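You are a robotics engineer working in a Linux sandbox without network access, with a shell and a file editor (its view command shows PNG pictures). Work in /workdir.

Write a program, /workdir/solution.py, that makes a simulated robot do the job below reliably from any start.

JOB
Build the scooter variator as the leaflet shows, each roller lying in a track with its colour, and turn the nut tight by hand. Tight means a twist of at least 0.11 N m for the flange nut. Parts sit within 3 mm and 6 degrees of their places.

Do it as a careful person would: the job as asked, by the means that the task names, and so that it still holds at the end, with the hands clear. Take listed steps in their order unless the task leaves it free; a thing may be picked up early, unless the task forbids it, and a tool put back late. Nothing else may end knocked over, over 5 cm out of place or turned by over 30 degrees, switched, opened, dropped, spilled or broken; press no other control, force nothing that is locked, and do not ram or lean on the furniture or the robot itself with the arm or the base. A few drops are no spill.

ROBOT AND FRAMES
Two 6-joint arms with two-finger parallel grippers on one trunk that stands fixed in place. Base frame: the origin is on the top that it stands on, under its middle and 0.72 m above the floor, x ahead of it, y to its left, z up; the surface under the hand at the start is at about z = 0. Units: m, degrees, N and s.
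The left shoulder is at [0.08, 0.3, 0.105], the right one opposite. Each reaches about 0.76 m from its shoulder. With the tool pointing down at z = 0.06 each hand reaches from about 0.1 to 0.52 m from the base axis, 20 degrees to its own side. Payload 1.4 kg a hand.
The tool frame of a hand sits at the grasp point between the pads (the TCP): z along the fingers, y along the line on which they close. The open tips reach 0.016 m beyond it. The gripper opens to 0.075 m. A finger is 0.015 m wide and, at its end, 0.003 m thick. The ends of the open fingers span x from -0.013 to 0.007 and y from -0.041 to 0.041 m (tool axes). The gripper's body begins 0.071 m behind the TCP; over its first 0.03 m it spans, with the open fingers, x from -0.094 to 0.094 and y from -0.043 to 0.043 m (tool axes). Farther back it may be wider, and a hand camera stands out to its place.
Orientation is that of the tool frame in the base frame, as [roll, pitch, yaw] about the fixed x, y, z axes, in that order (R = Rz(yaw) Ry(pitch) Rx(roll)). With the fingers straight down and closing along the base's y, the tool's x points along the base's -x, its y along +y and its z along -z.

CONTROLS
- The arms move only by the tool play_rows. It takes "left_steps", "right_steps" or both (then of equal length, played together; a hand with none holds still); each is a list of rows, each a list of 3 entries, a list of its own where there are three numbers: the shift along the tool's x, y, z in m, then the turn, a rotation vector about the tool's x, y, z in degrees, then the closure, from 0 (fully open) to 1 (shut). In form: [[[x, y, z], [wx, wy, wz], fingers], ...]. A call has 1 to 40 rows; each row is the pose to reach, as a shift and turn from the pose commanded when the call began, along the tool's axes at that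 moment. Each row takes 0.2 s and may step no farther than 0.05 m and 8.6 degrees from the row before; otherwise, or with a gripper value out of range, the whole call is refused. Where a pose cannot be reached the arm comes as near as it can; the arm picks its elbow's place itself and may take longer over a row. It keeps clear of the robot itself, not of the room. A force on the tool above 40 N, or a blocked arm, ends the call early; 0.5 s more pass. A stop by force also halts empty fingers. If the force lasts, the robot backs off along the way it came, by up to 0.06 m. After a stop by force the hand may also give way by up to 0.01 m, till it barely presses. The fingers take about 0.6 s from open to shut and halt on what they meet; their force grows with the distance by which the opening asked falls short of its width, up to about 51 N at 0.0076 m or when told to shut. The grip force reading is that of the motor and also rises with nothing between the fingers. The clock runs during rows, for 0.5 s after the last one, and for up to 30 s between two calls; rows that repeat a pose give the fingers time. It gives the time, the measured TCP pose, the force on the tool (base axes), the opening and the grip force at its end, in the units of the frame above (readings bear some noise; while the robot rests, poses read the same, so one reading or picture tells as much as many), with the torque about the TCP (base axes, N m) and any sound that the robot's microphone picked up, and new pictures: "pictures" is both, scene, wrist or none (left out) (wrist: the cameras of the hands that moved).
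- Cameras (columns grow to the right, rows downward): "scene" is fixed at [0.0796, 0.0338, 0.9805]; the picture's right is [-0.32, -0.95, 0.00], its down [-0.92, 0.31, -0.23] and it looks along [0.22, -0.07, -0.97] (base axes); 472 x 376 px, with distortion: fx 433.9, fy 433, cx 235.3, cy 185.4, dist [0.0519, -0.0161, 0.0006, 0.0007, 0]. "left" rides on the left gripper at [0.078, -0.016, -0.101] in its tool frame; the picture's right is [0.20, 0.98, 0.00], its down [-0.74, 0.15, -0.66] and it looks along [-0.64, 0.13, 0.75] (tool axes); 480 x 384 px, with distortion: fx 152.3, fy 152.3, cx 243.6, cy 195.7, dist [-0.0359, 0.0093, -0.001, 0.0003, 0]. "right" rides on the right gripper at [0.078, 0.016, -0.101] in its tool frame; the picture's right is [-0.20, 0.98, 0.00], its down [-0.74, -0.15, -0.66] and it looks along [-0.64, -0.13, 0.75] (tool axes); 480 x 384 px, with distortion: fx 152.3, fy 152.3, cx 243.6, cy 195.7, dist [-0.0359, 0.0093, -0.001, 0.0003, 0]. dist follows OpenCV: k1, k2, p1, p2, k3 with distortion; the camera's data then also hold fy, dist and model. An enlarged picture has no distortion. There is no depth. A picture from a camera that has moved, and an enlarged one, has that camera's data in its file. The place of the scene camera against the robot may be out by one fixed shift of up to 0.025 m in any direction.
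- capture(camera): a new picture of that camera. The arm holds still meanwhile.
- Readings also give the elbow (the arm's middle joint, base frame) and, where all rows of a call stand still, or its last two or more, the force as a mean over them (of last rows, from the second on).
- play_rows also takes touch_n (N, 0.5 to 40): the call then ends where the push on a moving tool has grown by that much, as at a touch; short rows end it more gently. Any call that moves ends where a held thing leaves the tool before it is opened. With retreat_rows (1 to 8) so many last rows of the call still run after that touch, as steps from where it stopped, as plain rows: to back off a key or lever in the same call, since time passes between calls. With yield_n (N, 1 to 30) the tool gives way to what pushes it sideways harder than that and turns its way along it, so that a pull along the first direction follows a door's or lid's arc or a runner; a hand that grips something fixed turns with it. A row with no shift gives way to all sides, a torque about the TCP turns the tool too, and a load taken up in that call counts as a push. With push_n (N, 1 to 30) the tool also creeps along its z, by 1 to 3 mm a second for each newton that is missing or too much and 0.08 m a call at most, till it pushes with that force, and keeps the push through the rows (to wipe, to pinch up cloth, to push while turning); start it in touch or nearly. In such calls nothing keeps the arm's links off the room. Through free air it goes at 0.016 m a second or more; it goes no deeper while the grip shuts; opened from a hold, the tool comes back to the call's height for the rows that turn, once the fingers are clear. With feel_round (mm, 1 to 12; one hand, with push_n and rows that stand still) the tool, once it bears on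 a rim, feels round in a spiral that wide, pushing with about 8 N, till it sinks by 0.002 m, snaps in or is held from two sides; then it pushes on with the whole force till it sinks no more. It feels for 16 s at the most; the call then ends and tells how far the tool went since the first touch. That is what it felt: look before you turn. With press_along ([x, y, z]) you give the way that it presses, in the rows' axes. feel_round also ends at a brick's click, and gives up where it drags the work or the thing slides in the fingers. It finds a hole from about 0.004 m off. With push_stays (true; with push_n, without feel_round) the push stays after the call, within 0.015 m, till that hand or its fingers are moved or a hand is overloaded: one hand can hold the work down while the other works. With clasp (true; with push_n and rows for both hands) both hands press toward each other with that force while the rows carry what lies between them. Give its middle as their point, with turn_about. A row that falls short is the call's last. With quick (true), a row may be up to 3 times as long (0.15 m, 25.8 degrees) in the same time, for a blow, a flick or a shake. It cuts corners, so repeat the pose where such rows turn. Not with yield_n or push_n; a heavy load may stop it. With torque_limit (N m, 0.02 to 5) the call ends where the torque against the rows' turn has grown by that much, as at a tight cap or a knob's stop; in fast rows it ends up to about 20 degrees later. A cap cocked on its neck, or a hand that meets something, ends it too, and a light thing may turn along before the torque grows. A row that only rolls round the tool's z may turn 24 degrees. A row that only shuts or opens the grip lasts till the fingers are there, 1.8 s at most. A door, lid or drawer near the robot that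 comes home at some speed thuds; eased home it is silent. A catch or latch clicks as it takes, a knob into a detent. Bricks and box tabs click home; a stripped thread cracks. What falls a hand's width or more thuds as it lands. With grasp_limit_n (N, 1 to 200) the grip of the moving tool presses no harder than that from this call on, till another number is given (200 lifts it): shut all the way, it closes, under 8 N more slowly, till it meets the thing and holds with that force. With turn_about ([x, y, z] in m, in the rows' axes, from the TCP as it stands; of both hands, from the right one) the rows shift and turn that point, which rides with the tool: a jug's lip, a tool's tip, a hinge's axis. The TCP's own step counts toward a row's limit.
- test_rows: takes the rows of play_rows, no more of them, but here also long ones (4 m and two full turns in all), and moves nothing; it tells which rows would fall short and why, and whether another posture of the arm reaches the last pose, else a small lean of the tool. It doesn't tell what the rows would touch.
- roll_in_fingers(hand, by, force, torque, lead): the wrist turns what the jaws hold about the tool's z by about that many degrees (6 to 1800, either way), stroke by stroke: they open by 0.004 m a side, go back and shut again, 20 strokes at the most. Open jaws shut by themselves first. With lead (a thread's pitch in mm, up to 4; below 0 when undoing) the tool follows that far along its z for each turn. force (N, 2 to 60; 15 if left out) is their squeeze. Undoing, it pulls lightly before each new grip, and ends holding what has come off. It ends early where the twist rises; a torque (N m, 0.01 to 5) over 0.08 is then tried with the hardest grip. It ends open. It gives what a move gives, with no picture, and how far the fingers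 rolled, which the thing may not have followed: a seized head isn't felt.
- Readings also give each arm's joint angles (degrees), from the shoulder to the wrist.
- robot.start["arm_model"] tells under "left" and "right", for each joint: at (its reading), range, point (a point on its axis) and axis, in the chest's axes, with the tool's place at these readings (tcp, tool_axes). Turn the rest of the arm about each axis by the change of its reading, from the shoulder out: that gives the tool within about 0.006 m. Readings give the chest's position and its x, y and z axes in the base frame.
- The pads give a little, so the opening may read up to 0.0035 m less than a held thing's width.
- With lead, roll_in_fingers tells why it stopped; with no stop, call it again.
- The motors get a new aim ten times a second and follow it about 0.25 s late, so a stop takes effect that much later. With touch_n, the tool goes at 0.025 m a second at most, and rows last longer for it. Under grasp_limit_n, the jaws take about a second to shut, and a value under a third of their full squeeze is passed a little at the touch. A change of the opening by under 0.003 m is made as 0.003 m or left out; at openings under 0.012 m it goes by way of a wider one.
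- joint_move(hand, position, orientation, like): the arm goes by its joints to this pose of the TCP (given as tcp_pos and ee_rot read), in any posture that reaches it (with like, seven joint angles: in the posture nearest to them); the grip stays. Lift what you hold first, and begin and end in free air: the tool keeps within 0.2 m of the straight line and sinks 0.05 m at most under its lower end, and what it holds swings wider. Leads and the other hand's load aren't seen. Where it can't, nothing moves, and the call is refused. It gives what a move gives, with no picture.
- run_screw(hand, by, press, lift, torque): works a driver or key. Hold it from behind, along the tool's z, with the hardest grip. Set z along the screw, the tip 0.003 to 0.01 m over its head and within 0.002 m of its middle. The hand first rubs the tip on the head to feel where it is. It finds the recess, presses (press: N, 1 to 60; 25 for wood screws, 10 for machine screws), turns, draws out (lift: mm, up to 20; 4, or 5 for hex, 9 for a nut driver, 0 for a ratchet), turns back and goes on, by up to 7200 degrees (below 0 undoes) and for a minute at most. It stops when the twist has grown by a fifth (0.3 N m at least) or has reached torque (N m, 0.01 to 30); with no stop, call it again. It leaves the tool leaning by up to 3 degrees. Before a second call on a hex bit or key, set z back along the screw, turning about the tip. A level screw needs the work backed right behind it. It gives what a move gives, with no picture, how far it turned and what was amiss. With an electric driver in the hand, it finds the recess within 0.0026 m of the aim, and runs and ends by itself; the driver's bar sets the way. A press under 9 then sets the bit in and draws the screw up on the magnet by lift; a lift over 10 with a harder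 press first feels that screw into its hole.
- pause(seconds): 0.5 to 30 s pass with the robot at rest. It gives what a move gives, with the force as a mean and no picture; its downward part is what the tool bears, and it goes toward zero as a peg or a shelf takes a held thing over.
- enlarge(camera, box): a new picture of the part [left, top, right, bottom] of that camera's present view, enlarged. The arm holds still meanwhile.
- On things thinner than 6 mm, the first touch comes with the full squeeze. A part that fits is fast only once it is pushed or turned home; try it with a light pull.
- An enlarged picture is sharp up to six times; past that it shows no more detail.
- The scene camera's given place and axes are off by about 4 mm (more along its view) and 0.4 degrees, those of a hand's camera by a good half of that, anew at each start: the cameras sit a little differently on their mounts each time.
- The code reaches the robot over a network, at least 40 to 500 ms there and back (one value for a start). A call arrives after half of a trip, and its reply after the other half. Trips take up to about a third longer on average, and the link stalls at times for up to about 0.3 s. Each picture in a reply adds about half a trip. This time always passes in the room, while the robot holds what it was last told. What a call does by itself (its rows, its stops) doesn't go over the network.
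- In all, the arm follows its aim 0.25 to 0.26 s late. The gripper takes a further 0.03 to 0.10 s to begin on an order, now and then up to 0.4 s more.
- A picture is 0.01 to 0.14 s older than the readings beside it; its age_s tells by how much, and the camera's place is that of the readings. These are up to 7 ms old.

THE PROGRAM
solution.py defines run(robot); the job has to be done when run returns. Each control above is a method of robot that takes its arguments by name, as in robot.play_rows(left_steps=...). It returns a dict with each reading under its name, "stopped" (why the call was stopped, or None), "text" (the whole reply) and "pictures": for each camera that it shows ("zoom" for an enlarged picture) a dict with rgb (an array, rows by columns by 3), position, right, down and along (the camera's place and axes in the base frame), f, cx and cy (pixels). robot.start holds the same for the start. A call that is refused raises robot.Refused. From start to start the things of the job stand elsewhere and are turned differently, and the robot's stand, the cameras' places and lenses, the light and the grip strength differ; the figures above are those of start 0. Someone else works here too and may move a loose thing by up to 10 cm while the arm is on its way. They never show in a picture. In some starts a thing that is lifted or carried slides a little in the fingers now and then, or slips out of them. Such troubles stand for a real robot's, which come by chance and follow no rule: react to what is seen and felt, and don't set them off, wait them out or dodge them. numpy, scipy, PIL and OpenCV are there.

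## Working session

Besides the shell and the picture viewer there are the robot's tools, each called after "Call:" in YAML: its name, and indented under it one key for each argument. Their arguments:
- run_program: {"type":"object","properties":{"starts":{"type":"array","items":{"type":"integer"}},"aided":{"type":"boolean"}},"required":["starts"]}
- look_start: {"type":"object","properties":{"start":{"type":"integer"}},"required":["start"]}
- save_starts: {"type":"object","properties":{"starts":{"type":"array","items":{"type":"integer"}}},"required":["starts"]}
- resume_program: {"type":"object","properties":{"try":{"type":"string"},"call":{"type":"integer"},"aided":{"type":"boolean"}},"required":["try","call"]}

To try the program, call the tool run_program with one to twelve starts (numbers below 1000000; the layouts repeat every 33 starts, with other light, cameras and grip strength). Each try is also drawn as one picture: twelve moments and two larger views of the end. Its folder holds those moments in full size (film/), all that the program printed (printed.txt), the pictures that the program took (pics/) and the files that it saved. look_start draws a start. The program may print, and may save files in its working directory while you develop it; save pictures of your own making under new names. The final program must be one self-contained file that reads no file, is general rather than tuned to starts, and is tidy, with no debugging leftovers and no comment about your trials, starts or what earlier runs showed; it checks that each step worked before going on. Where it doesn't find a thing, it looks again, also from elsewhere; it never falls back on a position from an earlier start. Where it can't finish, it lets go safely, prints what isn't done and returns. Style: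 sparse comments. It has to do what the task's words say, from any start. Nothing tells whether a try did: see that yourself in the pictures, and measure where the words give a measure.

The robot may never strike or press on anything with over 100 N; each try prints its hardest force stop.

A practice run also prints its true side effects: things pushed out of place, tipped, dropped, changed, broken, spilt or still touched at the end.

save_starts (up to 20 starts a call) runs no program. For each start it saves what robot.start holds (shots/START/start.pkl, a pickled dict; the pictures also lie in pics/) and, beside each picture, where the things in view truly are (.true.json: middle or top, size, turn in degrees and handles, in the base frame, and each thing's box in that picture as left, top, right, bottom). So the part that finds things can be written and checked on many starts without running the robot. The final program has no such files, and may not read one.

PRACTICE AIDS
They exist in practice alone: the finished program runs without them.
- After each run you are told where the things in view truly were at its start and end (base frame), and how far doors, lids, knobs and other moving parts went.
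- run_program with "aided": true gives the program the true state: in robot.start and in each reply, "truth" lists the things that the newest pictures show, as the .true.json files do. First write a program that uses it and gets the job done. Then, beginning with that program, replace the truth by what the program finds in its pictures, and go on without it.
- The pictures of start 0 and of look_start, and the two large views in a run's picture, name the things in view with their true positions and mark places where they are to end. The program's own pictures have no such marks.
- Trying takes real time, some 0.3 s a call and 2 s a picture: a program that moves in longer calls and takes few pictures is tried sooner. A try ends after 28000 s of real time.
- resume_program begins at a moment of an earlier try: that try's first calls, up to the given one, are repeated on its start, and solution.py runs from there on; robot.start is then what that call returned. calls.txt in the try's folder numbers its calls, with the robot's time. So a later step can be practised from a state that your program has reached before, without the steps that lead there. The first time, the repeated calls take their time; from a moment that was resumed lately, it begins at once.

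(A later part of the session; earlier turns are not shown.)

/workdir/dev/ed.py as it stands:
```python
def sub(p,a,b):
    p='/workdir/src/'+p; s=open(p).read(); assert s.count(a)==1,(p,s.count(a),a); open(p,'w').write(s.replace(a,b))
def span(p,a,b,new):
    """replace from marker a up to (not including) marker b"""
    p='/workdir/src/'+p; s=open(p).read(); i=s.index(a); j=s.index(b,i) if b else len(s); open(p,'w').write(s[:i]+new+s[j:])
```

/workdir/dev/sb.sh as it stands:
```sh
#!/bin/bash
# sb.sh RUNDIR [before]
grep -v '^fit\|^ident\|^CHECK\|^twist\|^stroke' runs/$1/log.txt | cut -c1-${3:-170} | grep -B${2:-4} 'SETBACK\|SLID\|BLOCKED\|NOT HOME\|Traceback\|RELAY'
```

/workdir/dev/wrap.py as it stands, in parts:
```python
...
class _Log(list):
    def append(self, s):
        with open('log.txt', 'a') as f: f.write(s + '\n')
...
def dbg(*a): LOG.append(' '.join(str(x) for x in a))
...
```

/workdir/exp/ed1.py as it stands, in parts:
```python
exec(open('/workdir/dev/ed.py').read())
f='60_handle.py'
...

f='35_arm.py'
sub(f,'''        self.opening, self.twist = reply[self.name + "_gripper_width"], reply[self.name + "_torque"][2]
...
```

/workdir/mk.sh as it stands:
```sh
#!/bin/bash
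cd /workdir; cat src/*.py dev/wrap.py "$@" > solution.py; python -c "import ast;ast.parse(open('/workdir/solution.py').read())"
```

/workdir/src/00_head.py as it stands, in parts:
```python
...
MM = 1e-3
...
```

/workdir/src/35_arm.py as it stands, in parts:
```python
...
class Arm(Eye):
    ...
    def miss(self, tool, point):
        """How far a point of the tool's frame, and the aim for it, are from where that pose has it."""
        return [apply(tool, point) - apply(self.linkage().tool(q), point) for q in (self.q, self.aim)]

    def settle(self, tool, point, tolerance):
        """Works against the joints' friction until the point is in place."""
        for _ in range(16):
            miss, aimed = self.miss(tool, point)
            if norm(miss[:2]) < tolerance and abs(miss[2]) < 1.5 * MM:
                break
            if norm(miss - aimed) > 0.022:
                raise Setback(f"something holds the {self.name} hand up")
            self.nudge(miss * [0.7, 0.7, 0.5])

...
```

Call:
run_program:
  starts: [207,238,271,348]

```text
start 207: the program ran to its end; ended at 1071 s after 873 calls; force stops 0; side effects: none; picture: runs/033_start207/film.png
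truly, at the start (base frame, m): long steel sleeve middle [0.336, -0.316, 0.019], turned -17.0 degrees; red roller middle [0.142, 0.252, 0.019], turned 179.0 degrees; red roller middle [0.141, 0.197, 0.019], turned 179.0 degrees; red roller middle [0.14, 0.142, 0.019], turned 179.0 degrees; green roller middle [0.404, 0.29, 0.019], turned -165.0 degrees; green roller middle [0.418, 0.237, 0.019], turned -165.0 degrees; green roller middle [0.432, 0.183, 0.019], turned -165.0 degrees; notched ramp plate middle [0.024, -0.134, 0.006], turned -69.0 degrees; white slide piece middle [0.203, 0.036, 0.009], turned 99.0 degrees; white slide piece middle [0.399, -0.247, 0.009], turned -151.0 degrees; white slide piece middle [0.267, -0.254, 0.009], turned 34.0 degrees; short black spacer middle [0.428, 0.031, 0.004], turned 101.0 degrees; flange nut middle [0.186, -0.153, 0.006], turned -32.0 degrees; grooved roller strip middle [0.418, 0.236, 0.006], turned -75.0 degrees; grooved roller strip middle [0.141, 0.197, 0.006], turned -91.0 degrees; leaflet middle [0.607, 0.029, 0.133], turned -88.0 degrees
truly, at the end (base frame, m): red roller middle [0.295, -0.024, 0.053], turned -89.0 degrees; red roller middle [0.273, 0.012, 0.053], turned 150.0 degrees; red roller middle [0.317, 0.012, 0.053], turned 29.0 degrees; green roller middle [0.274, -0.012, 0.053], turned -150.0 degrees; green roller middle [0.295, 0.024, 0.053], turned 90.0 degrees; green roller middle [0.316, -0.012, 0.053], turned -30.0 degrees; notched ramp plate middle [0.295, 0.0, 0.068], turned 29.0 degrees; white slide piece middle [0.316, 0.036, 0.067], turned 60.0 degrees; white slide piece middle [0.252, 0.0, 0.067], turned 180.0 degrees; white slide piece middle [0.316, -0.036, 0.067], turned -60.0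 degrees; short black spacer middle [0.295, 0.0, 0.078], turned -65.0 degrees; flange nut middle [0.295, 0.0, 0.088], turned -150.0 degrees; grooved roller strip middle [0.141, 0.197, 0.006], turned -91.0 degrees; grooved roller strip middle [0.418, 0.236, 0.006], turned -75.0 degrees
The variator is built and its nut is tight.

start 238: the program ran to its end; ended at 1402 s after 1028 calls; force stops 0; side effects: none; picture: runs/033_start238/film.png
truly, at the start (base frame, m): long steel sleeve middle [0.255, -0.253, 0.019], turned 118.0 degrees; red roller middle [0.147, 0.19, 0.019], turned -176.0 degrees; red roller middle [0.151, 0.136, 0.019], turned -176.0 degrees; red roller middle [0.154, 0.081, 0.019], turned -176.0 degrees; green roller middle [0.382, 0.308, 0.019], turned -173.0 degrees; green roller middle [0.389, 0.253, 0.019], turned -173.0 degrees; green roller middle [0.396, 0.198, 0.019], turned -173.0 degrees; notched ramp plate middle [0.431, -0.347, 0.006], turned 72.0 degrees; white slide piece middle [0.337, -0.318, 0.009], turned 20.0 degrees; white slide piece middle [0.105, -0.19, 0.009], turned -167.0 degrees; white slide piece middle [0.162, -0.332, 0.009], turned -88.0 degrees; short black spacer middle [0.413, -0.116, 0.004], turned -96.0 degrees; flange nut middle [0.323, -0.123, 0.006], turned -121.0 degrees; grooved roller strip middle [0.389, 0.253, 0.006], turned -83.0 degrees; grooved roller strip middle [0.15, 0.136, 0.006], turned -86.0 degrees; leaflet middle [0.576, 0.019, 0.133], turned -83.0 degrees
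truly, at the end (base frame, m): red roller middle [0.295, -0.024, 0.053], turned -90.0 degrees; red roller middle [0.274, 0.012, 0.053], turned 151.0 degrees; red roller middle [0.316, 0.013, 0.053], turned 30.0 degrees; green roller middle [0.295, 0.024, 0.053], turned 90.0 degrees; green roller middle [0.274, -0.012, 0.053], turned 30.0 degrees; green roller middle [0.316, -0.012, 0.053], turned -30.0 degrees; notched ramp plate middle [0.295, 0.0, 0.068], turned 149.0 degrees; white slide piece middle [0.316, -0.037, 0.067], turned -61.0 degrees; white slide piece middle [0.316, 0.036, 0.067], turned 59.0 degrees; white slide piece middle [0.253, 0.0, 0.067], turned -180.0 degrees; short black spacer middle [0.295, 0.0, 0.078], turned 142.0 degrees; flange nut middle [0.295, 0.0, 0.088], turned -150.0 degrees; grooved roller strip middle [0.389, 0.253, 0.006], turned -83.0 degrees; grooved roller strip middle [0.15, 0.136, 0.006], turned -86.0 degrees
Setback: the sleeve slipped
Setback: the fingers don't get down to the sleeve
Setback: the fingers don't get down to the sleeve
Setback: the fingers don't get down to the sleeve
Setback: something holds the right hand up
The variator is built and its nut is tight.

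start 271: the program ran to its end; ended at 1541 s after 927 calls; force stops 0; side effects: none; picture: runs/033_start271/film.png
truly, at the start (base frame, m): long steel sleeve middle [0.255, -0.253, 0.019], turned 118.0 degrees; red roller middle [0.147, 0.19, 0.019], turned -176.0 degrees; red roller middle [0.151, 0.136, 0.019], turned -176.0 degrees; red roller middle [0.154, 0.081, 0.019], turned -176.0 degrees; green roller middle [0.382, 0.308, 0.019], turned -173.0 degrees; green roller middle [0.389, 0.253, 0.019], turned -173.0 degrees; green roller middle [0.396, 0.198, 0.019], turned -173.0 degrees; notched ramp plate middle [0.431, -0.347, 0.006], turned 72.0 degrees; white slide piece middle [0.337, -0.318, 0.009], turned 20.0 degrees; white slide piece middle [0.105, -0.19, 0.009], turned -167.0 degrees; short black spacer middle [0.413, -0.116, 0.004], turned -96.0 degrees; flange nut middle [0.323, -0.123, 0.006], turned -121.0 degrees; grooved roller strip middle [0.389, 0.253, 0.006], turned -83.0 degrees; grooved roller strip middle [0.15, 0.136, 0.006], turned -86.0 degrees; leaflet middle [0.576, 0.019, 0.133], turned -83.0 degrees; belt spray can middle [0.675, 0.5, 0.095], turned -65.0 degrees
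truly, at the end (base frame, m): long steel sleeve middle [0.295, 0.0, 0.043], turned 146.0 degrees; red roller middle [0.295, -0.024, 0.053], turned -90.0 degrees; red roller middle [0.274, 0.012, 0.053], turned 151.0 degrees; red roller middle [0.316, 0.012, 0.053], turned 30.0 degrees; green roller middle [0.274, -0.012, 0.053], turned -150.0 degrees; green roller middle [0.295, 0.024, 0.053], turned -90.0 degrees; green roller middle [0.316, -0.012, 0.053], turned -30.0 degrees; notched ramp plate middle [0.295, 0.0, 0.068], turned 150.0 degrees; white slide piece middle [0.316, -0.036, 0.067], turned -61.0 degrees; white slide piece middle [0.316, 0.036, 0.067], turned 59.0 degrees; white slide piece middle [0.253, 0.0, 0.067], turned -180.0 degrees; short black spacer middle [0.295, 0.0, 0.078], turned 142.0 degrees; flange nut middle [0.295, 0.0, 0.088], turned -150.0 degrees; grooved roller strip middle [0.389, 0.253, 0.006], turned -83.0 degrees; grooved roller strip middle [0.15, 0.136, 0.006], turned -86.0 degrees
Setback: the slide piece did not stay where it was put
Setback: the left arm finds no clear way
Setback: the fingers don't get down to the slide piece
The variator is built and its nut is tight.

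start 348: the program ran to its end; ended at 1415 s after 953 calls; force stops 0; side effects: none; picture: runs/033_start348/film.png
truly, at the start (base frame, m): long steel sleeve middle [0.138, 0.006, 0.019], turned -52.0 degrees; red roller middle [0.263, 0.316, 0.019], turned -167.0 degrees; red roller middle [0.276, 0.263, 0.019], turned -167.0 degrees; red roller middle [0.289, 0.209, 0.019], turned -167.0 degrees; green roller middle [0.43, 0.273, 0.019], turned 179.0 degrees; green roller middle [0.429, 0.218, 0.019], turned 179.0 degrees; green roller middle [0.428, 0.163, 0.019], turned 179.0 degrees; notched ramp plate middle [0.436, -0.133, 0.006], turned -15.0 degrees; white slide piece middle [0.489, 0.043, 0.009], turned -149.0 degrees; white slide piece middle [0.334, -0.111, 0.009], turned 118.0 degrees; white slide piece middle [0.336, -0.158, 0.009], turned 13.0 degrees; short black spacer middle [0.484, 0.116, 0.004], turned -81.0 degrees; flange nut middle [0.278, -0.113, 0.006], turned 165.0 degrees; grooved roller strip middle [0.429, 0.218, 0.006], turned -91.0 degrees; grooved roller strip middle [0.276, 0.263, 0.006], turned -77.0 degrees; belt spray can middle [0.675, 0.5, 0.095], turned -65.0 degrees
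truly, at the end (base frame, m): long steel sleeve middle [0.295, 0.0, 0.043], turned -98.0 degrees; red roller middle [0.273, 0.012, 0.053], turned 150.0 degrees; red roller middle [0.316, 0.012, 0.053], turned 31.0 degrees; red roller middle [0.295, -0.025, 0.053], turned -90.0 degrees; green roller middle [0.275, -0.012, 0.053], turned -150.0 degrees; green roller middle [0.295, 0.024, 0.053], turned 89.0 degrees; green roller middle [0.315, -0.012, 0.053], turned -29.0 degrees; notched ramp plate middle [0.295, 0.0, 0.068], turned 29.0 degrees; white slide piece middle [0.316, 0.036, 0.067], turned 60.0 degrees; white slide piece middle [0.252, 0.0, 0.067], turned 180.0 degrees; white slide piece middle [0.316, -0.036, 0.067], turned -60.0 degrees; short black spacer middle [0.295, 0.0, 0.078], turned -129.0 degrees; flange nut middle [0.295, 0.0, 0.088], turned -32.0 degrees; grooved roller strip middle [0.276, 0.262, 0.006], turned -77.0 degrees; grooved roller strip middle [0.429, 0.218, 0.006], turned -91.0 degrees
Setback: the spacer is not where it was
The variator is built and its nut is tight.
```

View /workdir/runs/033_start238/film.png

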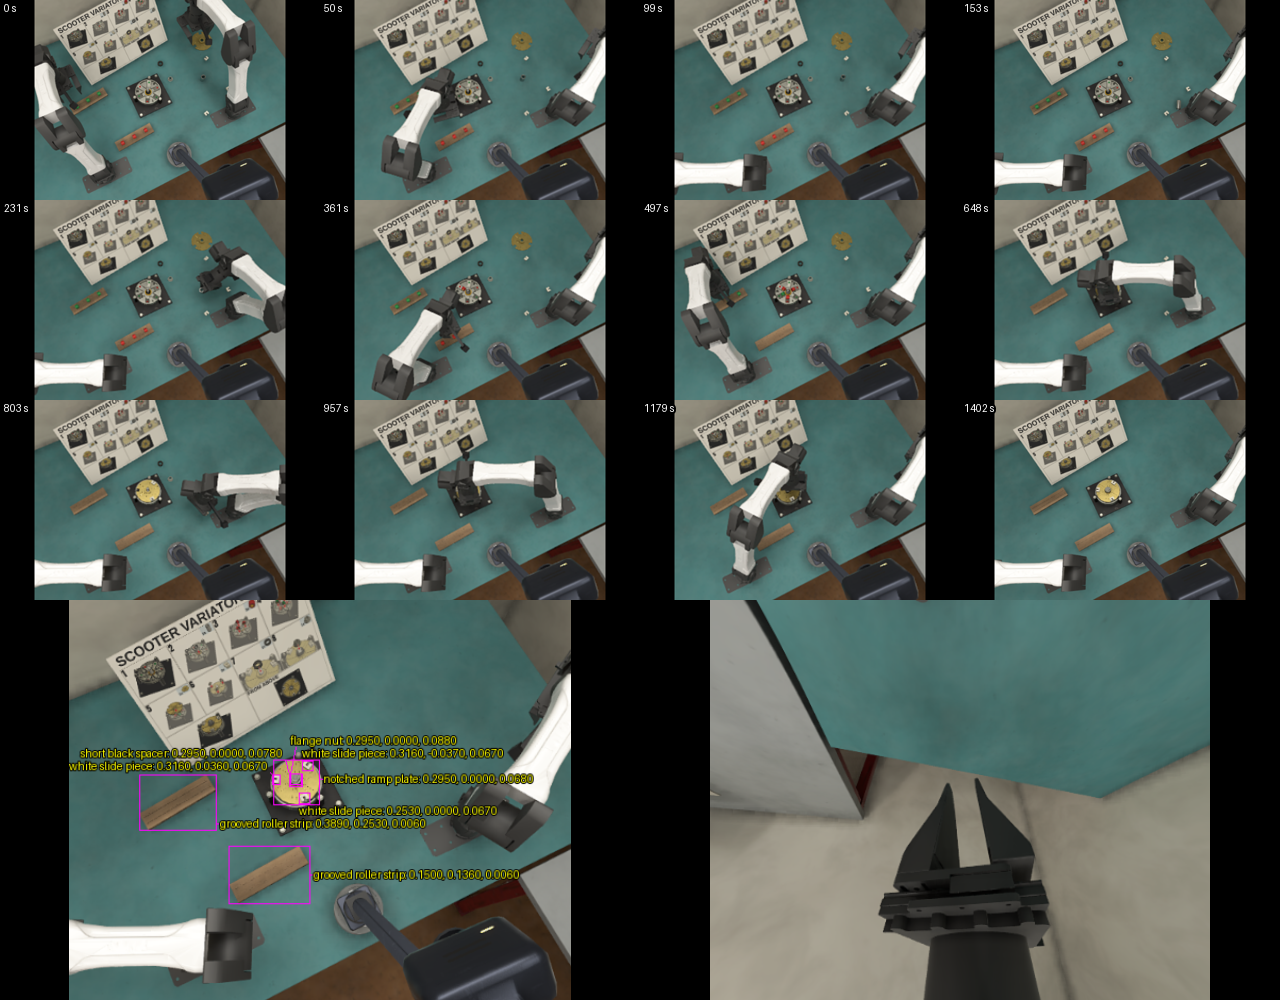

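```bash
cd /workdir && sed -n 70,330p runs/033_start238/calls.txt | awk '{printf "%s:%s ", $1, substr($4,1,4)} END {print ""}' | fold -w 200; head -3 runs/033_start238/calls.txt; ls runs/033_start238/pics | grep png | head -90 | tr '\n' ' '
```

```text
70:play 71:enla 72:play 73:enla 74:play 75:play 76:play 77:play 78:play 79:play 80:play 81:play 82:enla 83:play 84:enla 85:play 86:join 87:play 88:play 89:join 90:capt 91:enla 92:play 93:play 94:enla 
95:play 96:enla 97:play 98:play 99:play 100:play 101:play 102:play 103:play 104:play 105:join 106:capt 107:play 108:play 109:enla 110:play 111:enla 112:play 113:play 114:play 115:play 116:play 117:pla
y 118:play 119:join 120:capt 121:play 122:play 123:enla 124:play 125:enla 126:play 127:play 128:play 129:play 130:play 131:play 132:play 133:play 134:join 135:capt 136:play 137:play 138:enla 139:play 
140:enla 141:play 142:play 143:play 144:play 145:play 146:play 147:play 148:play 149:play 150:play 151:enla 152:play 153:enla 154:play 155:enla 156:play 157:play 158:play 159:play 160:play 161:play 16
2:play 163:play 164:play 165:play 166:play 167:play 168:enla 169:play 170:play 171:enla 172:play 173:enla 174:play 175:play 176:play 177:play 178:play 179:play 180:play 181:play 182:play 183:enla 184:
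play 185:enla 186:play 187:enla 188:enla 189:play 190:play 191:play 192:play 193:play 194:play 195:enla 196:enla 197:play 198:play 199:play 200:play 201:play 202:play 203:play 204:play 205:play 206:pl
ay 207:play 208:play 209:play 210:play 211:play 212:play 213:play 214:play 215:play 216:play 217:enla 218:enla 219:play 220:play 221:join 222:play 223:enla 224:play 225:enla 226:play 227:play 228:play
 229:play 230:play 231:play 232:play 233:play 234:play 235:enla 236:play 237:enla 238:play 239:enla 240:enla 241:play 242:play 243:play 244:play 245:play 246:play 247:enla 248:enla 249:play 250:play 2
51:play 252:play 253:play 254:play 255:play 256:play 257:play 258:play 259:play 260:play 261:play 262:play 263:play 264:play 265:enla 266:enla 267:play 268:play 269:enla 270:play 271:enla 272:play 273
:play 274:play 275:play 276:play 277:play 278:play 279:play 280:play 281:play 282:enla 283:play 284:enla 285:play 286:enla 287:enla 288:play 289:play 290:play 291:play 292:enla 293:enla 294:play 295:p
lay 296:play 297:enla 298:enla 299:play 300:play 301:play 302:play 303:play 304:play 305:play 306:play 307:play 308:play 309:enla 310:enla 311:play 312:play 313:play 314:play 315:play 316:play 317:pla
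y 318:enla 319:enla 320:play 321:play 322:enla 323:play 324:enla 325:play 326:play 327:play 328:play 329:play 330:play 
1 0.9 s joint_move
2 3.1 s play_rows
3 4.0 s play_rows
000_left.png 000_right.png 000_scene.png 006_zoom.png 008_zoom.png 014_zoom.png 016_zoom.png 022_scene.png 023_zoom.png 026_zoom.png 027_left.png 029_zoom.png 032_zoom.png 034_zoom.png 037_zoom.png 040_zoom.png 042_zoom.png 047_zoom.png 048_right.png 051_zoom.png 054_zoom.png 056_zoom.png 059_zoom.png 062_zoom.png 064_zoom.png 068_scene.png 069_zoom.png 070_zoom.png 071_zoom.png 072_zoom.png 073_zoom.png 074_zoom.png 075_zoom.png 076_zoom.png 077_zoom.png 078_zoom.png 080_zoom.png 081_zoom.png 082_zoom.png 086_zoom.png 088_zoom.png 098_zoom.png 1005_zoom.png 1006_zoom.png 1014_zoom.png 1015_zoom.png 101_zoom.png 1022_zoom.png 1023_zoom.png 1030_zoom.png 1031_zoom.png 1041_zoom.png 1042_zoom.png 1050_zoom.png 1051_zoom.png 1058_zoom.png 1059_zoom.png 1066_zoom.png 1067_zoom.png 1083_zoom.png 1084_zoom.png 108_scene.png 109_zoom.png 113_zoom.png 115_zoom.png 126_scene.png 130_zoom.png 132_zoom.png 142_scene.png 146_zoom.png 148_zoom.png 159_scene.png 162_zoom.png 164_zoom.png 176_zoom.png 178_zoom.png 181_zoom.png 195_zoom.png 198_zoom.png 200_zoom.png 211_zoom.png 213_zoom.png 215_zoom.png 216_zoom.png 224_zoom.png 225_zoom.png 247_zoom.png 248_zoom.png 254_zoom.png 256_zoom.png 
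```

```bash
cd /workdir && cat > dev/mont.py <<'EOF'
import sys, cv2, numpy as np, glob
out, cols, w, run = sys.argv[1], int(sys.argv[2]), int(sys.argv[3]), sys.argv[4]
ims = []
for n in sys.argv[5:]:
    for f in sorted(glob.glob(f'/workdir/runs/{run}/pics/{int(n):03d}_*.png')):
        im = cv2.imread(f)
        if 'scene' not in f: im = np.ascontiguousarray(im[::-1, ::-1])
        im = cv2.resize(im, (w, int(w * .8)), interpolation=cv2.INTER_AREA); im = ((im / 255.) ** .75 * 255).astype(np.uint8)
        cv2.putText(im, n, (3, 14), 0, .5, (0, 255, 255), 1); ims.append(im)
while len(ims) % cols: ims.append(0 * ims[0])
cv2.imwrite(out, np.vstack([np.hstack(ims[i:i + cols]) for i in range(0, len(ims), cols)]))
EOF
python dev/mont.py view/z.png 4 320 033_start238 88 98 101 108 109 113 115 130 132 146 148 162 164 176 178 181; sed -n 86,110p runs/033_start238/calls.txt | cut -c1-150
```

```text
86 121.7 s joint_move
87 122.7 s play_rows
88 126.1 s play_rows
89 127.0 s joint_move
90 127.1 s capture
91 127.7 s enlarge
92 132.9 s play_rows
93 138.2 s play_rows
94 138.4 s enlarge
95 140.0 s play_rows
96 140.2 s enlarge
97 141.6 s play_rows
98 142.4 s play_rows
99 143.3 s play_rows
100 144.2 s play_rows
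101 145.1 s play_rows
102 145.9 s play_rows
103 146.8 s play_rows
104 151.9 s play_rows
105 152.7 s joint_move
106 152.9 s capture
107 158.3 s play_rows
108 162.6 s play_rows
109 162.8 s enlarge
110 164.4 s play_rows
```

View /workdir/view/z.png

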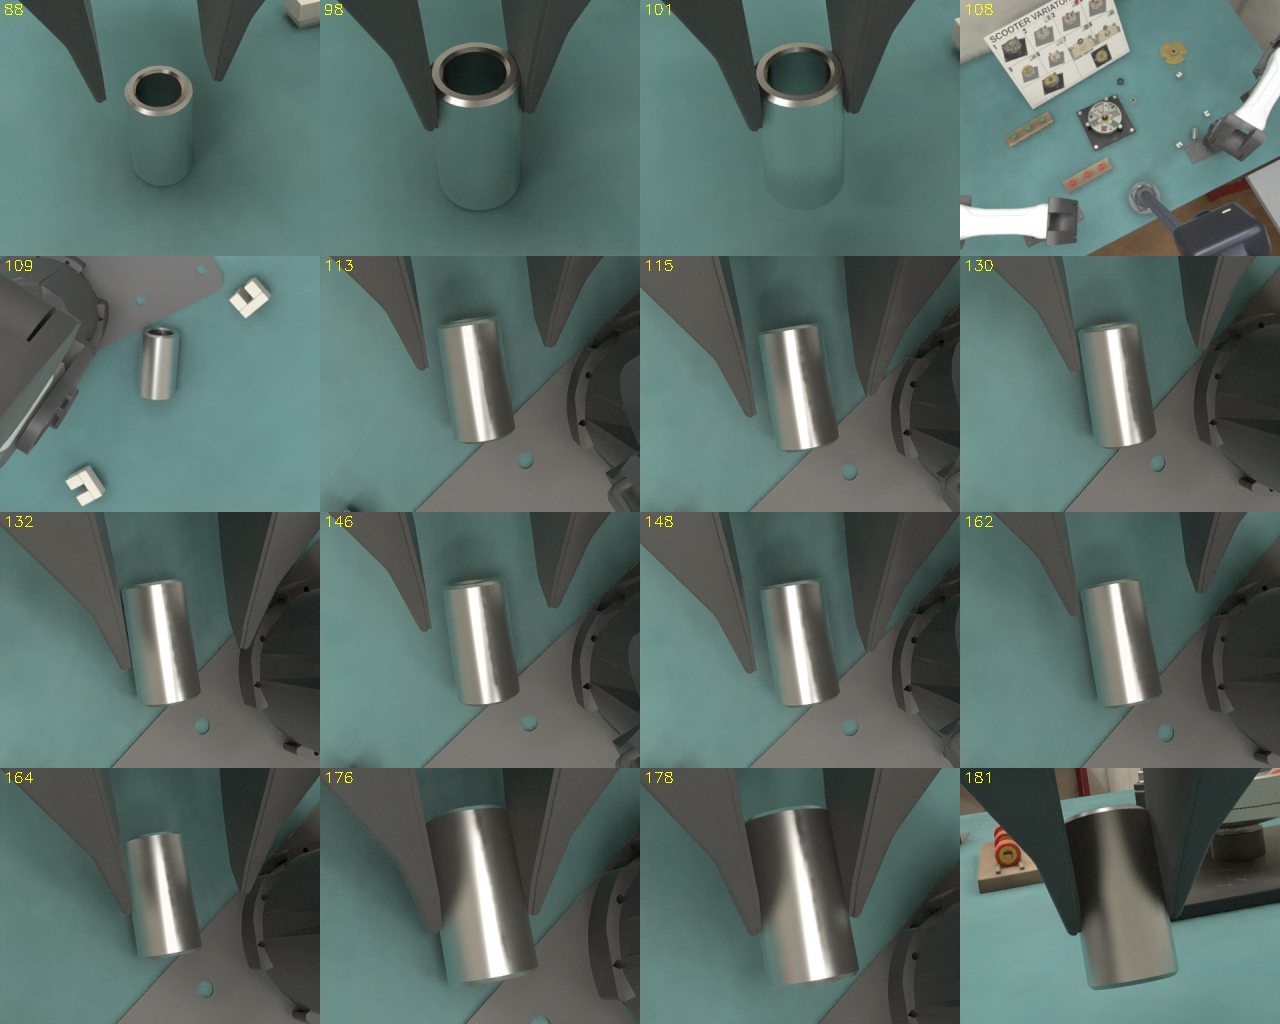

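```bash
cd /workdir && ls runs/033_start271/pics | grep 'scene.png\|left.png\|right.png' | sort -n | tr '\n' ' '; ls runs/033_start271/pics | grep 'png' | sort -n | awk -F_ '$1>560 && $1<900 {printf "%s ", $1}'
```

```text
000_left.png 000_right.png 000_scene.png 022_scene.png 027_left.png 051_right.png 071_scene.png 603_scene.png 644_scene.png 661_scene.png 561 564 566 591 593 595 600 603 604 607 609 618 620 624 637 640 644 647 649 661 664 666 678 680 682 683 693 694 715 716 721 723 734 736 738 739 757 758 780 781 784 786 794 796 798 799 811 812 831 832 833 834 837 838 845 846 853 854 861 862 868 869 875 876 883 884 890 891 897 898 
```

```bash
cd /workdir && python dev/mont.py view/z.png 4 320 033_start271 591 593 595 600 603 604 607 609 618 620 624 637 640 644 647 649 661 664 666 678
```

```text
(no output)
```

View /workdir/view/z.png

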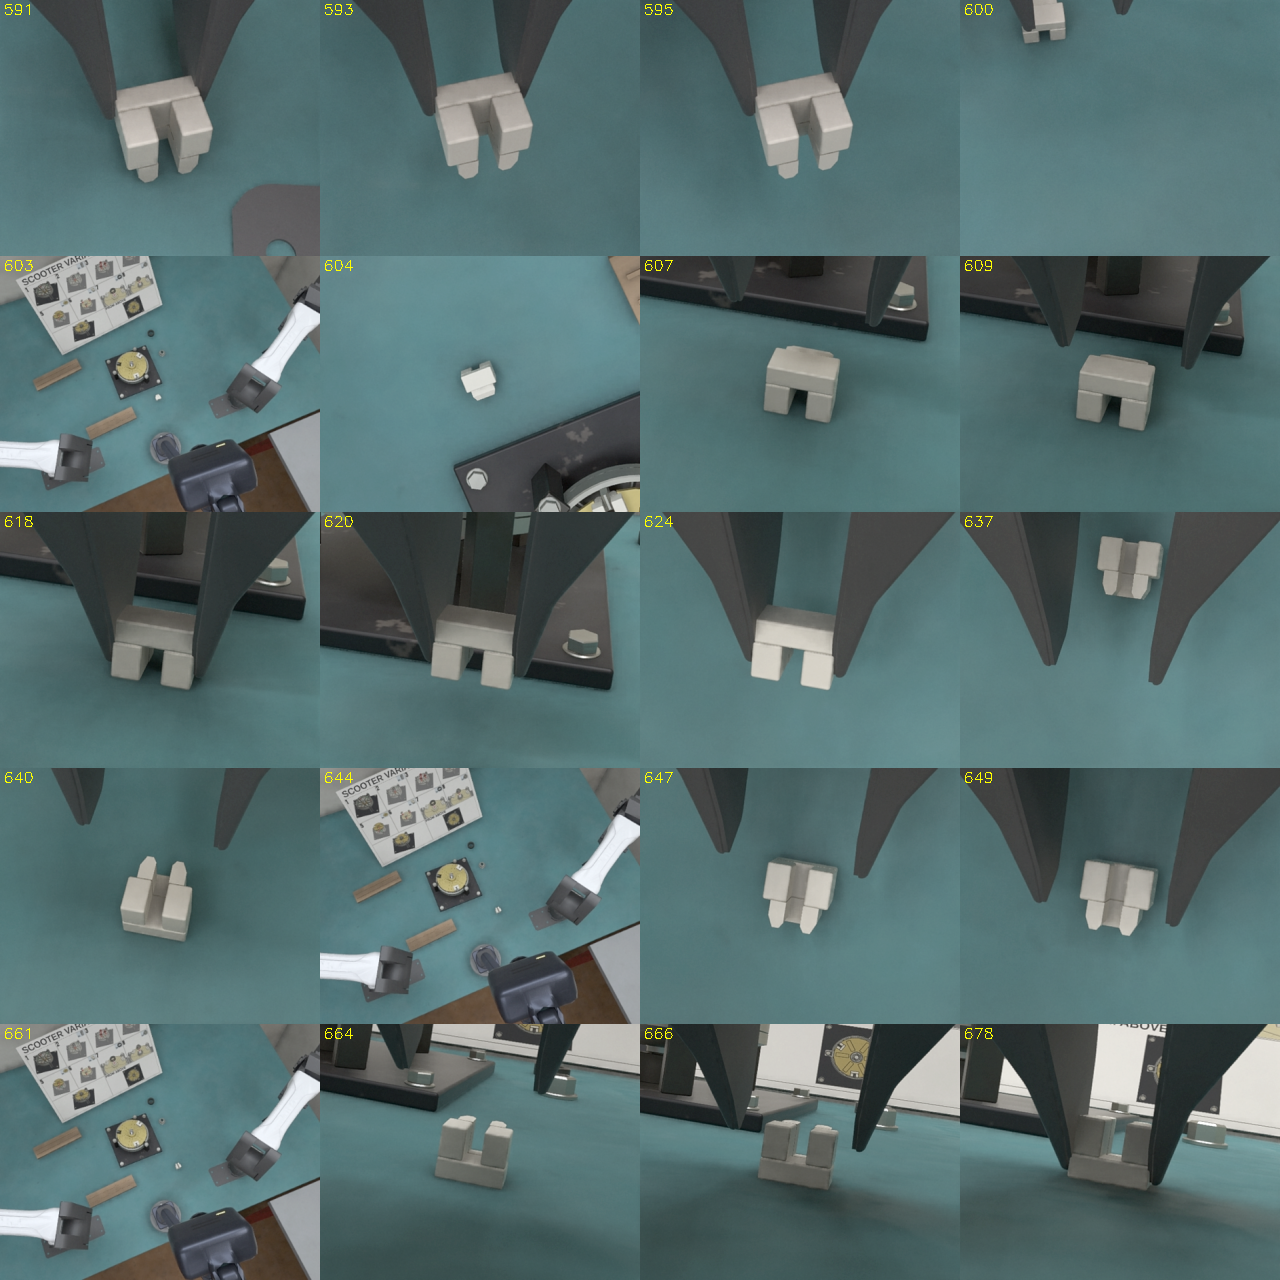

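```bash
cd /workdir && grep -n '' runs/033_start271/calls.txt | sed -n 560,585p | cut -d: -f2 | tr '\n' ';'; python - <<'EOF'
exec(open('dev/ed.py').read())
sub('35_arm.py', '''            miss, aimed = self.miss(tool, point)
            if miss[2] > -0.4 * MM or aimed[2] - miss[2] > lag:
''', '''            miss, aimed = self.miss(tool, point)
            dbg('low', self.name, '%.1f %.1f' % (-miss[2] * 1e3, (aimed[2] - miss[2]) * 1e3), (self.q - self.aim).round(1), self.q.round())
            if miss[2] > -0.4 * MM or aimed[2] - miss[2] > lag:
''')
EOF
sed -i "s/\^fit\\\\|/^fit\\\\|^low \\\\|/" dev/sb.sh; cat dev/sb.sh; ./mk.sh
```

```text
560 823.3 s play_rows;561 824.4 s play_rows;562 825.4 s play_rows;563 826.5 s play_rows;564 827.6 s play_rows;565 828.9 s play_rows;566 830.2 s play_rows;567 830.6 s enlarge;568 833.0 s play_rows;569 833.4 s enlarge;570 845.4 s play_rows;571 848.0 s play_rows;572 848.4 s enlarge;573 850.4 s play_rows;574 851.5 s play_rows;575 852.6 s play_rows;576 853.7 s play_rows;577 854.8 s play_rows;578 855.9 s play_rows;579 857.0 s play_rows;580 858.0 s play_rows;581 859.1 s play_rows;582 860.2 s play_rows;583 861.8 s play_rows;584 863.5 s play_rows;585 863.9 s enlarge;#!/bin/bash
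# sb.sh RUNDIR [before]
grep -v '^fit\|^low \|^ident\|^CHECK\|^twist\|^stroke' runs/$1/log.txt | cut -c1-${3:-170} | grep -B${2:-4} 'SETBACK\|SLID\|BLOCKED\|NOT HOME\|Traceback\|RELAY'
```

Call:
run_program:
  starts: [271,304]

```text
start 271: the program ran to its end; ended at 1472 s after 934 calls; force stops 0; side effects: none; picture: runs/034_start271/film.png
truly, at the start (base frame, m): long steel sleeve middle [0.255, -0.253, 0.019], turned 118.0 degrees; red roller middle [0.147, 0.19, 0.019], turned -176.0 degrees; red roller middle [0.151, 0.136, 0.019], turned -176.0 degrees; red roller middle [0.154, 0.081, 0.019], turned -176.0 degrees; green roller middle [0.382, 0.308, 0.019], turned -173.0 degrees; green roller middle [0.389, 0.253, 0.019], turned -173.0 degrees; green roller middle [0.396, 0.198, 0.019], turned -173.0 degrees; notched ramp plate middle [0.431, -0.347, 0.006], turned 72.0 degrees; white slide piece middle [0.337, -0.318, 0.009], turned 20.0 degrees; white slide piece middle [0.105, -0.19, 0.009], turned -167.0 degrees; short black spacer middle [0.413, -0.116, 0.004], turned -96.0 degrees; flange nut middle [0.323, -0.123, 0.006], turned -121.0 degrees; grooved roller strip middle [0.389, 0.253, 0.006], turned -83.0 degrees; grooved roller strip middle [0.15, 0.136, 0.006], turned -86.0 degrees; leaflet middle [0.576, 0.019, 0.133], turned -83.0 degrees; belt spray can middle [0.675, 0.5, 0.095], turned -65.0 degrees
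truly, at the end (base frame, m): long steel sleeve middle [0.295, 0.0, 0.043], turned 147.0 degrees; red roller middle [0.295, -0.024, 0.053], turned -89.0 degrees; red roller middle [0.274, 0.012, 0.053], turned 150.0 degrees; red roller middle [0.317, 0.012, 0.053], turned 30.0 degrees; green roller middle [0.273, -0.013, 0.053], turned 30.0 degrees; green roller middle [0.295, 0.024, 0.053], turned 90.0 degrees; green roller middle [0.315, -0.012, 0.053], turned -31.0 degrees; notched ramp plate middle [0.295, 0.0, 0.068], turned 150.0 degrees; white slide piece middle [0.316, -0.037, 0.067], turned -61.0 degrees; white slide piece middle [0.316, 0.036, 0.067], turned 60.0 degrees; white slide piece middle [0.253, 0.0, 0.067], turned 180.0 degrees; short black spacer middle [0.295, 0.0, 0.078], turned 142.0 degrees; flange nut middle [0.295, 0.0, 0.088], turned -150.0 degrees; grooved roller strip middle [0.389, 0.253, 0.006], turned -83.0 degrees; grooved roller strip middle [0.15, 0.136, 0.006], turned -86.0 degrees
Setback: the fingers don't get down to the slide piece
The variator is built and its nut is tight.

start 304: the program ran to its end; ended at 1115 s after 856 calls; force stops 0; side effects: none; picture: runs/034_start304/film.png
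truly, at the start (base frame, m): long steel sleeve middle [0.255, -0.253, 0.019], turned 118.0 degrees; red roller middle [0.147, 0.19, 0.019], turned -176.0 degrees; red roller middle [0.151, 0.136, 0.019], turned -176.0 degrees; red roller middle [0.154, 0.081, 0.019], turned -176.0 degrees; green roller middle [0.382, 0.308, 0.019], turned -173.0 degrees; green roller middle [0.389, 0.253, 0.019], turned -173.0 degrees; green roller middle [0.396, 0.198, 0.019], turned -173.0 degrees; notched ramp plate middle [0.431, -0.347, 0.006], turned 72.0 degrees; white slide piece middle [0.337, -0.318, 0.009], turned 20.0 degrees; white slide piece middle [0.105, -0.19, 0.009], turned -167.0 degrees; short black spacer middle [0.413, -0.116, 0.004], turned -96.0 degrees; flange nut middle [0.323, -0.123, 0.006], turned -121.0 degrees; grooved roller strip middle [0.389, 0.253, 0.006], turned -83.0 degrees; grooved roller strip middle [0.15, 0.136, 0.006], turned -86.0 degrees; leaflet middle [0.576, 0.019, 0.133], turned -83.0 degrees; belt spray can middle [0.675, 0.5, 0.095], turned -65.0 degrees
truly, at the end (base frame, m): long steel sleeve middle [0.295, 0.0, 0.043], turned 148.0 degrees; red roller middle [0.295, -0.024, 0.053], turned -89.0 degrees; red roller middle [0.274, 0.013, 0.053], turned -30.0 degrees; red roller middle [0.316, 0.013, 0.053], turned 30.0 degrees; green roller middle [0.295, 0.024, 0.053], turned -90.0 degrees; green roller middle [0.275, -0.012, 0.053], turned -151.0 degrees; green roller middle [0.315, -0.012, 0.053], turned -30.0 degrees; notched ramp plate middle [0.295, 0.0, 0.068], turned 149.0 degrees; white slide piece middle [0.316, -0.037, 0.067], turned -60.0 degrees; white slide piece middle [0.316, 0.036, 0.067], turned 60.0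 degrees; white slide piece middle [0.253, 0.0, 0.067], turned -180.0 degrees; short black spacer middle [0.295, 0.0, 0.078], turned -82.0 degrees; flange nut middle [0.295, 0.0, 0.088], turned -149.0 degrees; grooved roller strip middle [0.389, 0.253, 0.006], turned -83.0 degrees; grooved roller strip middle [0.15, 0.136, 0.006], turned -86.0 degrees
The variator is built and its nut is tight.
```

```bash
cd /workdir && grep -v '^fit\|^ident\|^twist\|^stroke' runs/034_start271/log.txt | cut -c1-150 | grep -A62 'RELAY' | head -100
```

```text
plan slide piece 8.2 right lean 0.0 tilt 0.0 RELAY [ 0.11 -0.08] 0.0 0.0
table slide piece 0.88/77 0.88/66
   moved [-1.42 -0.69  0.    0.   -0.   -0.63] contrast 1.00 tilt 0.0 [ 109.29 -192.44    8.5 ]
table slide piece 0.95/90 0.95/76
   moved [-0.33 -0.19 -0.   -0.   -0.    0.08] contrast 1.00 tilt 0.0 [ 109.57 -192.18    8.5 ]
low right 13.4 10.4 [-3.5  1.8 -3.5  1.3  0.3 -5.5] [ 52. -26.  54.  62.  -3.  38.]
low right 9.7 10.8 [-3.   1.8 -3.6  1.4  0.2 -4.8] [ 50. -24.  54.  60.  -3.  36.]
low right 6.3 11.4 [-2.9  1.8 -3.7  1.7  0.3 -4.8] [ 50. -24.  55.  59.  -3.  36.]
pick slide piece right short 6.3 [-7.61 -1.55 -6.35 -0.   -0.38 -1.84]
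SETBACK the fingers don't get down to the slide piece call 581 tip [ 117.45 -192.08   15.84] fixture [300.37  -3.64]
CHECK calls 584 built 10 cpu 84
plan slide piece 7.4 right lean 30.0 tilt 0.0 RELAY [ 0.11 -0.08] 0.0 30.0
table slide piece 0.97/59 0.97/50
   moved [ 0.94 -0.02  0.    0.    0.    0.65] contrast 1.00 tilt 0.0 [ 108.65 -192.36    8.5 ]
table slide piece 0.98/61 0.98/52
   moved [ 0.24  0.01  0.   -0.    0.    0.01] contrast 1.00 tilt 0.0 [ 108.41 -192.43    8.5 ]
low right 9.9 0.3 [-0.4  0.  -0.2  0.1  0.  -0.3] [ 38.   7.  42.  70. -16.  22.]
low right 6.5 0.9 [-0.2 -0.3  0.   0.2 -0.1 -0.2] [ 38.   7.  43.  69. -16.  22.]
low right 2.4 0.8 [-0.  -0.1 -0.1  0.2 -0.1 -0.1] [ 38.   8.  43.  68. -16.  22.]
low right 0.8 0.9 [-0.2 -0.1 -0.2  0.2 -0.1 -0. ] [ 38.   8.  43.  67. -16.  22.]
low right -0.3 0.6 [-0.2  0.  -0.2  0.1 -0.1 -0.1] [ 38.   8.  44.  67. -16.  22.]
pick slide piece right short -0.3 [-0.38  0.06  0.1  -0.25 -0.04  0.07]
load slide piece 1.0 74 raw [-1.01 -0.02  0.8  -0.01 -0.09 -0.01] w 17.1
load slide piece 0.94 68 raw [-0.93 -0.16  1.55  0.07 -0.02  0.04] w 17.1
CHECK calls 600 built 10 cpu 91
load slide piece 0.93 67 raw [-0.7  -0.15  1.    0.   -0.04  0.06] w 17.1
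low right 14.4 1.4 [-0.1 -0.3 -0.3  0.4 -0.2  0.1] [112. -17.  60.  42.  27. -99.]
low right 11.9 1.4 [-0.  -0.2 -0.4  0.5 -0.2  0.1] [112. -16.  61.  41.  27. -99.]
low right 9.1 1.1 [-0.1 -0.1 -0.3  0.3 -0.2 -0. ] [112. -16.  61.  40.  27. -99.]
low right 6.8 1.3 [-0.  -0.3 -0.3  0.5 -0.2  0. ] [112. -16.  62.  39.  27. -99.]
low right 4.8 1.8 [-0.1 -0.4 -0.4  0.6 -0.2 -0.1] [112. -15.  62.  38.  27. -99.]
low right 4.6 4.1 [-0.1 -0.5 -0.6  0.6  0.2  0. ] [112. -15.  62.  38.  27. -99.]
low right 4.6 6.6 [-0.2 -0.7 -0.8  0.7  0.8 -0.1] [112. -15.  62.  37.  28. -99.]
low right 4.6 9.1 [-0.2 -0.9 -0.9  0.8  1.4 -0.2] [113. -15.  63.  37.  29. -98.]
CHECK calls 614 built 10 cpu 93
plan slide piece 6.7 right lean 50.0 tilt 90.0 RELAY [ 0.14 -0.05] 0.0 40.0
table slide piece 0.58/23 0.92/64
   moved [   0.18    9.03   10.01    0.51  127.05 -127.05] contrast 1.00 tilt 0.0 [112.56 -79.99   8.5 ]
CHECK calls 617 built 10 cpu 95
plan slide piece 1.7 left lean 0.0 tilt 0.0
table slide piece 0.84/66 0.84/56
   moved [-0.05  0.84  0.   -0.    0.   -0.27] contrast 0.98 tilt 0.0 [112.11 -79.28   8.5 ]
table slide piece 0.90/78 0.90/66
   moved [ 1.46  0.38 -0.    0.    0.    0.07] contrast 0.98 tilt 0.0 [113.19 -78.23   8.5 ]
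low left 13.6 1.1 [-0.1 -0.1 -0.1  0.  -0.  -0.2] [ -75.   23.    5.   63.    0. -103.]
low left 9.8 1.3 [-0.1 -0.1 -0.1  0.2 -0.  -0.2] [ -75.   23.    6.   62.    0. -103.]
low left 6.3 1.8 [-0.1 -0.3 -0.   0.1  0.1 -0.1] [ -75.   24.    7.   61.    0. -102.]
low left 2.5 2.0 [-0.1 -0.1 -0.3  0.2  0.1 -0.2] [ -75.   24.    7.   60.    0. -102.]
low left 0.8 2.0 [-0.2 -0.2 -0.2  0.2  0.1 -0.2] [ -75.   24.    7.   60.    0. -103.]
low left -0.0 2.0 [-0.2 -0.2 -0.1  0.2  0.1 -0.2] [ -75.   24.    8.   60.    0. -102.]
pick slide piece left short -0.0 [ 0.01  0.41  0.04  0.17  0.1  -0.07]
load slide piece 0.91 107 raw [-0.42  0.15  1.45 -0.1  -0.66 -0.32] w 17.1
load slide piece 0.92 108 raw [-0.32  0.07  0.65 -0.11 -0.26 -0.43] w 17.1
CHECK calls 635 built 10 cpu 99
load slide piece 0.89 104 raw [-0.27  0.05  0.56 -0.14 -0.31 -0.42] w 17.1
aim slide piece [ 1.16  1.46 -7.48] [ 0.04 -0.11  0.24] [-38.  21.  -6.  77.   1. -95.]
load slide piece 0.87 102 raw [-0.18  0.06  0.44 -0.14 -0.3  -0.43] w 17.1
aim slide piece [-0.27 -0.14  0.57] [-0.   -0.11  0.1 ] [-38.  21.  -4.  75.   1. -95.]
low left 8.4 0.1 [-0.1 -0.   0.  -0.  -0.1  0.1] [-38.  21.  -4.  75.   1. -95.]
low left 7.7 1.9 [-0.1 -0.  -0.4  0.3 -0.1  0.1] [-38.  21.  -4.  75.   1. -95.]
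low left 4.1 0.7 [-0.1  0.1 -0.3  0.3 -0.1  0.2] [-38.  21.  -3.  74.   1. -95.]
low left 2.2 1.3 [-0.  -0.  -0.3  0.4 -0.1  0.1] [-38.  21.  -3.  74.   1. -95.]
low left 0.9 1.6 [-0.1 -0.  -0.4  0.5 -0.1  0.2] [-38.  21.  -3.  74.   1. -95.]
low left 0.1 1.6 [-0.1 -0.1 -0.2  0.3 -0.1  0.1] [-38.  21.  -3.  73.   1. -95.]
entered slide piece 0.1 [-0.08  0.05 -6.62] [-0.36  0.27 -5.03]
lowered slide piece 1.0 [0.86 1.71 1.98] [ 0.54  1.09 20.5 ]
seated slide piece 0.87 90 [ 0.48  0.15 -1.43 -0.15 -0.64  0.35] [21.16 36.95 56.27] tilt 0.7
CHECK calls 668 built 11 cpu 102
plan spacer 2.1 right lean 0.0 tilt 0.0
table spacer 0.96/101 0.96/86
   moved [ 1.3  1.1 -0.  -0.  -0.   0. ] contrast 1.00 tilt 0.0 [ 418.33 -120.57    4.  ]
table spacer 0.93/95 0.93/81
   moved [-0.13  0.62  0.   -0.   -0.    0.  ] contrast 1.00 tilt 0.0 [ 418.19 -119.95    4.  ]
low right 11.9 2.3 [ 0.  -0.2 -0.3  0.2  0.1 -0. ] [20. 29. -0. 61. -3. 95.]
low right 7.8 2.2 [-0.  -0.3 -0.2  0.1  0.1  0. ] [20. 29.  1. 60. -3. 95.]
low right 3.6 2.0 [ 0.  -0.2 -0.2  0.1  0.1  0.1] [20. 30.  1. 59. -3. 95.]
low right 1.5 2.5 [ 0.1 -0.4 -0.   0.1  0.1  0.1] [20. 29.  2. 59. -3. 95.]
low right 0.6 2.6 [-0.  -0.4 -0.1  0.1  0.1  0.1] [20. 30.  2. 59. -3. 95.]
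low right -0.2 2.6 [ 0.  -0.5  0.1 -0.   0.1  0.1] [20. 30.  2. 58. -3. 95.]
pick spacer right short -0.2 [ 0.29 -0.22  0.18 -0.41 -0.11  0.09]
load spacer 0.95 139 raw [-0.03  0.01  1.22  0.22 -0.21 -0.  ] w 24.4
load spacer 0.98 143 raw [-0.42 -0.07  0.7   0.2  -0.25  0.  ] w 24.4
CHECK calls 687 built 11 cpu 104
load spacer 0.93 136 raw [-0.41 -0.06  0.67  0.21 -0.28  0.  ] w 24.4
aim spacer [-0.42  1.   -4.37] [-0.41 -0.26 -0.  ] [  57.   21.   -9.   79.   -3. -107.]
load spacer 0.95 139 raw [-0.43 -0.07  0.7   0.19 -0.26  0.  ] w 24.4
aim spacer [-0.67 -0.81 -0.78] [-0.02 -0.14 -0.  ] [  57.   21.   -8.   78.   -3. -107.]
load spacer 0.98 143 raw [-0.38 -0.06  0.63  0.18 -0.18  0.  ] w 24.4
aim spacer [0.48 0.33 0.58] [-0.29 -0.18 -0.  ] [  57.   21.   -8.   78.   -3. -107.]
low right 8.4 -3.7 [-0.2  0.1  0.7 -0.5 -0.2 -0.2] [  57.   21.   -8.   78.   -3. -107.]
low right 9.1 -0.5 [-0.2  0.   0.1 -0.2 -0.2 -0.2] [  57.   21.   -8.   77.   -3. -107.]
low right 5.9 -1.2 [-0.3  0.1  0.1 -0.  -0.2 -0.2] [  57.   21.   -7.   77.   -3. -107.]
low right 3.6 -1.0 [-0.2 -0.   0.3 -0.3 -0.2 -0.2] [  57.   21.   -7.   76.   -3. -107.]
low right 1.5 -0.6 [-0.2 -0.1  0.2 -0.  -0.2 -0.2] [  57.   20.   -6.   76.   -3. -107.]
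low right 1.1 0.1 [-0.2 -0.1  0.1 -0.  -0.2 -0.2] [  57.   20.   -6.   75.   -3. -107.]
low right -0.7 -0.9 [-0.2 -0.1  0.3 -0.3 -0.2 -0.1] [  57.   21.   -6.   75.   -3. -107.]
entered spacer -0.7 [ -0.1   -0.03 -15.33] [  0.56  -0.89 -16.24]
lowered spacer 3.6 [-1.93  0.27 -0.64] [-1.21  0.13 19.28]
```

```bash
cd /workdir && python - <<'EOF'
import re, numpy as np, glob
for f in sorted(glob.glob('runs/034_*/log.txt')):
    runs=[];cur=[]
    for l in open(f):
        if l.startswith('low '): p=l.split(); cur.append((float(p[2]),float(p[3])))
        elif not l.startswith('fit') and cur: runs.append((l.split()[0],l.split()[1],cur)); cur=[]
    print(f); print('; '.join(f'{a[0]}{b[:3]} {len(c)} max {max(t for _,t in c):.0f}' for a,b,c in runs))
EOF
ls runs/033_start271/pics | grep png | sort -n | awk -F_ '$1>=555 && $1<=604' | tr '\n' ' '; sed -n 535,560p runs/033_start271/calls.txt | awk '{printf "%s:%s ", $1, substr($4,1,4)}'
```

```text
runs/034_start271/log.txt
psle 6 max 1; esle 5 max -1; pred 6 max 2; ered 5 max 2; pred 6 max 4; ered 17 max 12; pred 6 max 1; ered 7 max 2; pgre 7 max 2; egre 5 max 3; pgre 6 max 2; egre 5 max 2; pgre 6 max 2; egre 6 max 2; pram 6 max 3; eram 6 max -2; psli 7 max 3; esli 6 max 2; psli 5 max 1; esli 6 max 2; psli 3 max 11; psli 5 max 1; irig 8 max 9; psli 6 max 2; esli 6 max 2; pspa 6 max 3; espa 7 max 0; pnut 6 max 2; enut 5 max -0
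runs/034_start304/log.txt
psle 6 max 2; esle 7 max -2; pred 6 max 2; ered 15 max 10; pred 7 max 3; ered 5 max 3; pred 7 max 1; ered 6 max 2; pgre 6 max 2; egre 6 max 1; pgre 6 max 2; egre 5 max 2; pgre 6 max 2; egre 4 max 1; pram 5 max 2; eram 6 max -3; psli 6 max 2; esli 6 max 2; psli 5 max 1; esli 5 max 2; psli 5 max 1; irig 9 max 11; psli 5 max 3; esli 6 max 3; pspa 6 max 3; espa 5 max -0; pnut 5 max 3; enut 5 max 0
559_zoom.png 561_zoom.png 564_zoom.png 566_zoom.png 591_zoom.png 593_zoom.png 595_zoom.png 600_zoom.png 603_scene.png 604_zoom.png 535:play 536:play 537:play 538:play 539:play 540:enla 541:play 542:enla 543:play 544:enla 545:play 546:play 547:play 548:play 549:enla 550:play 551:join 552:capt 553:enla 554:play 555:play 556:enla 557:play 558:enla 559:play 560:play 
```

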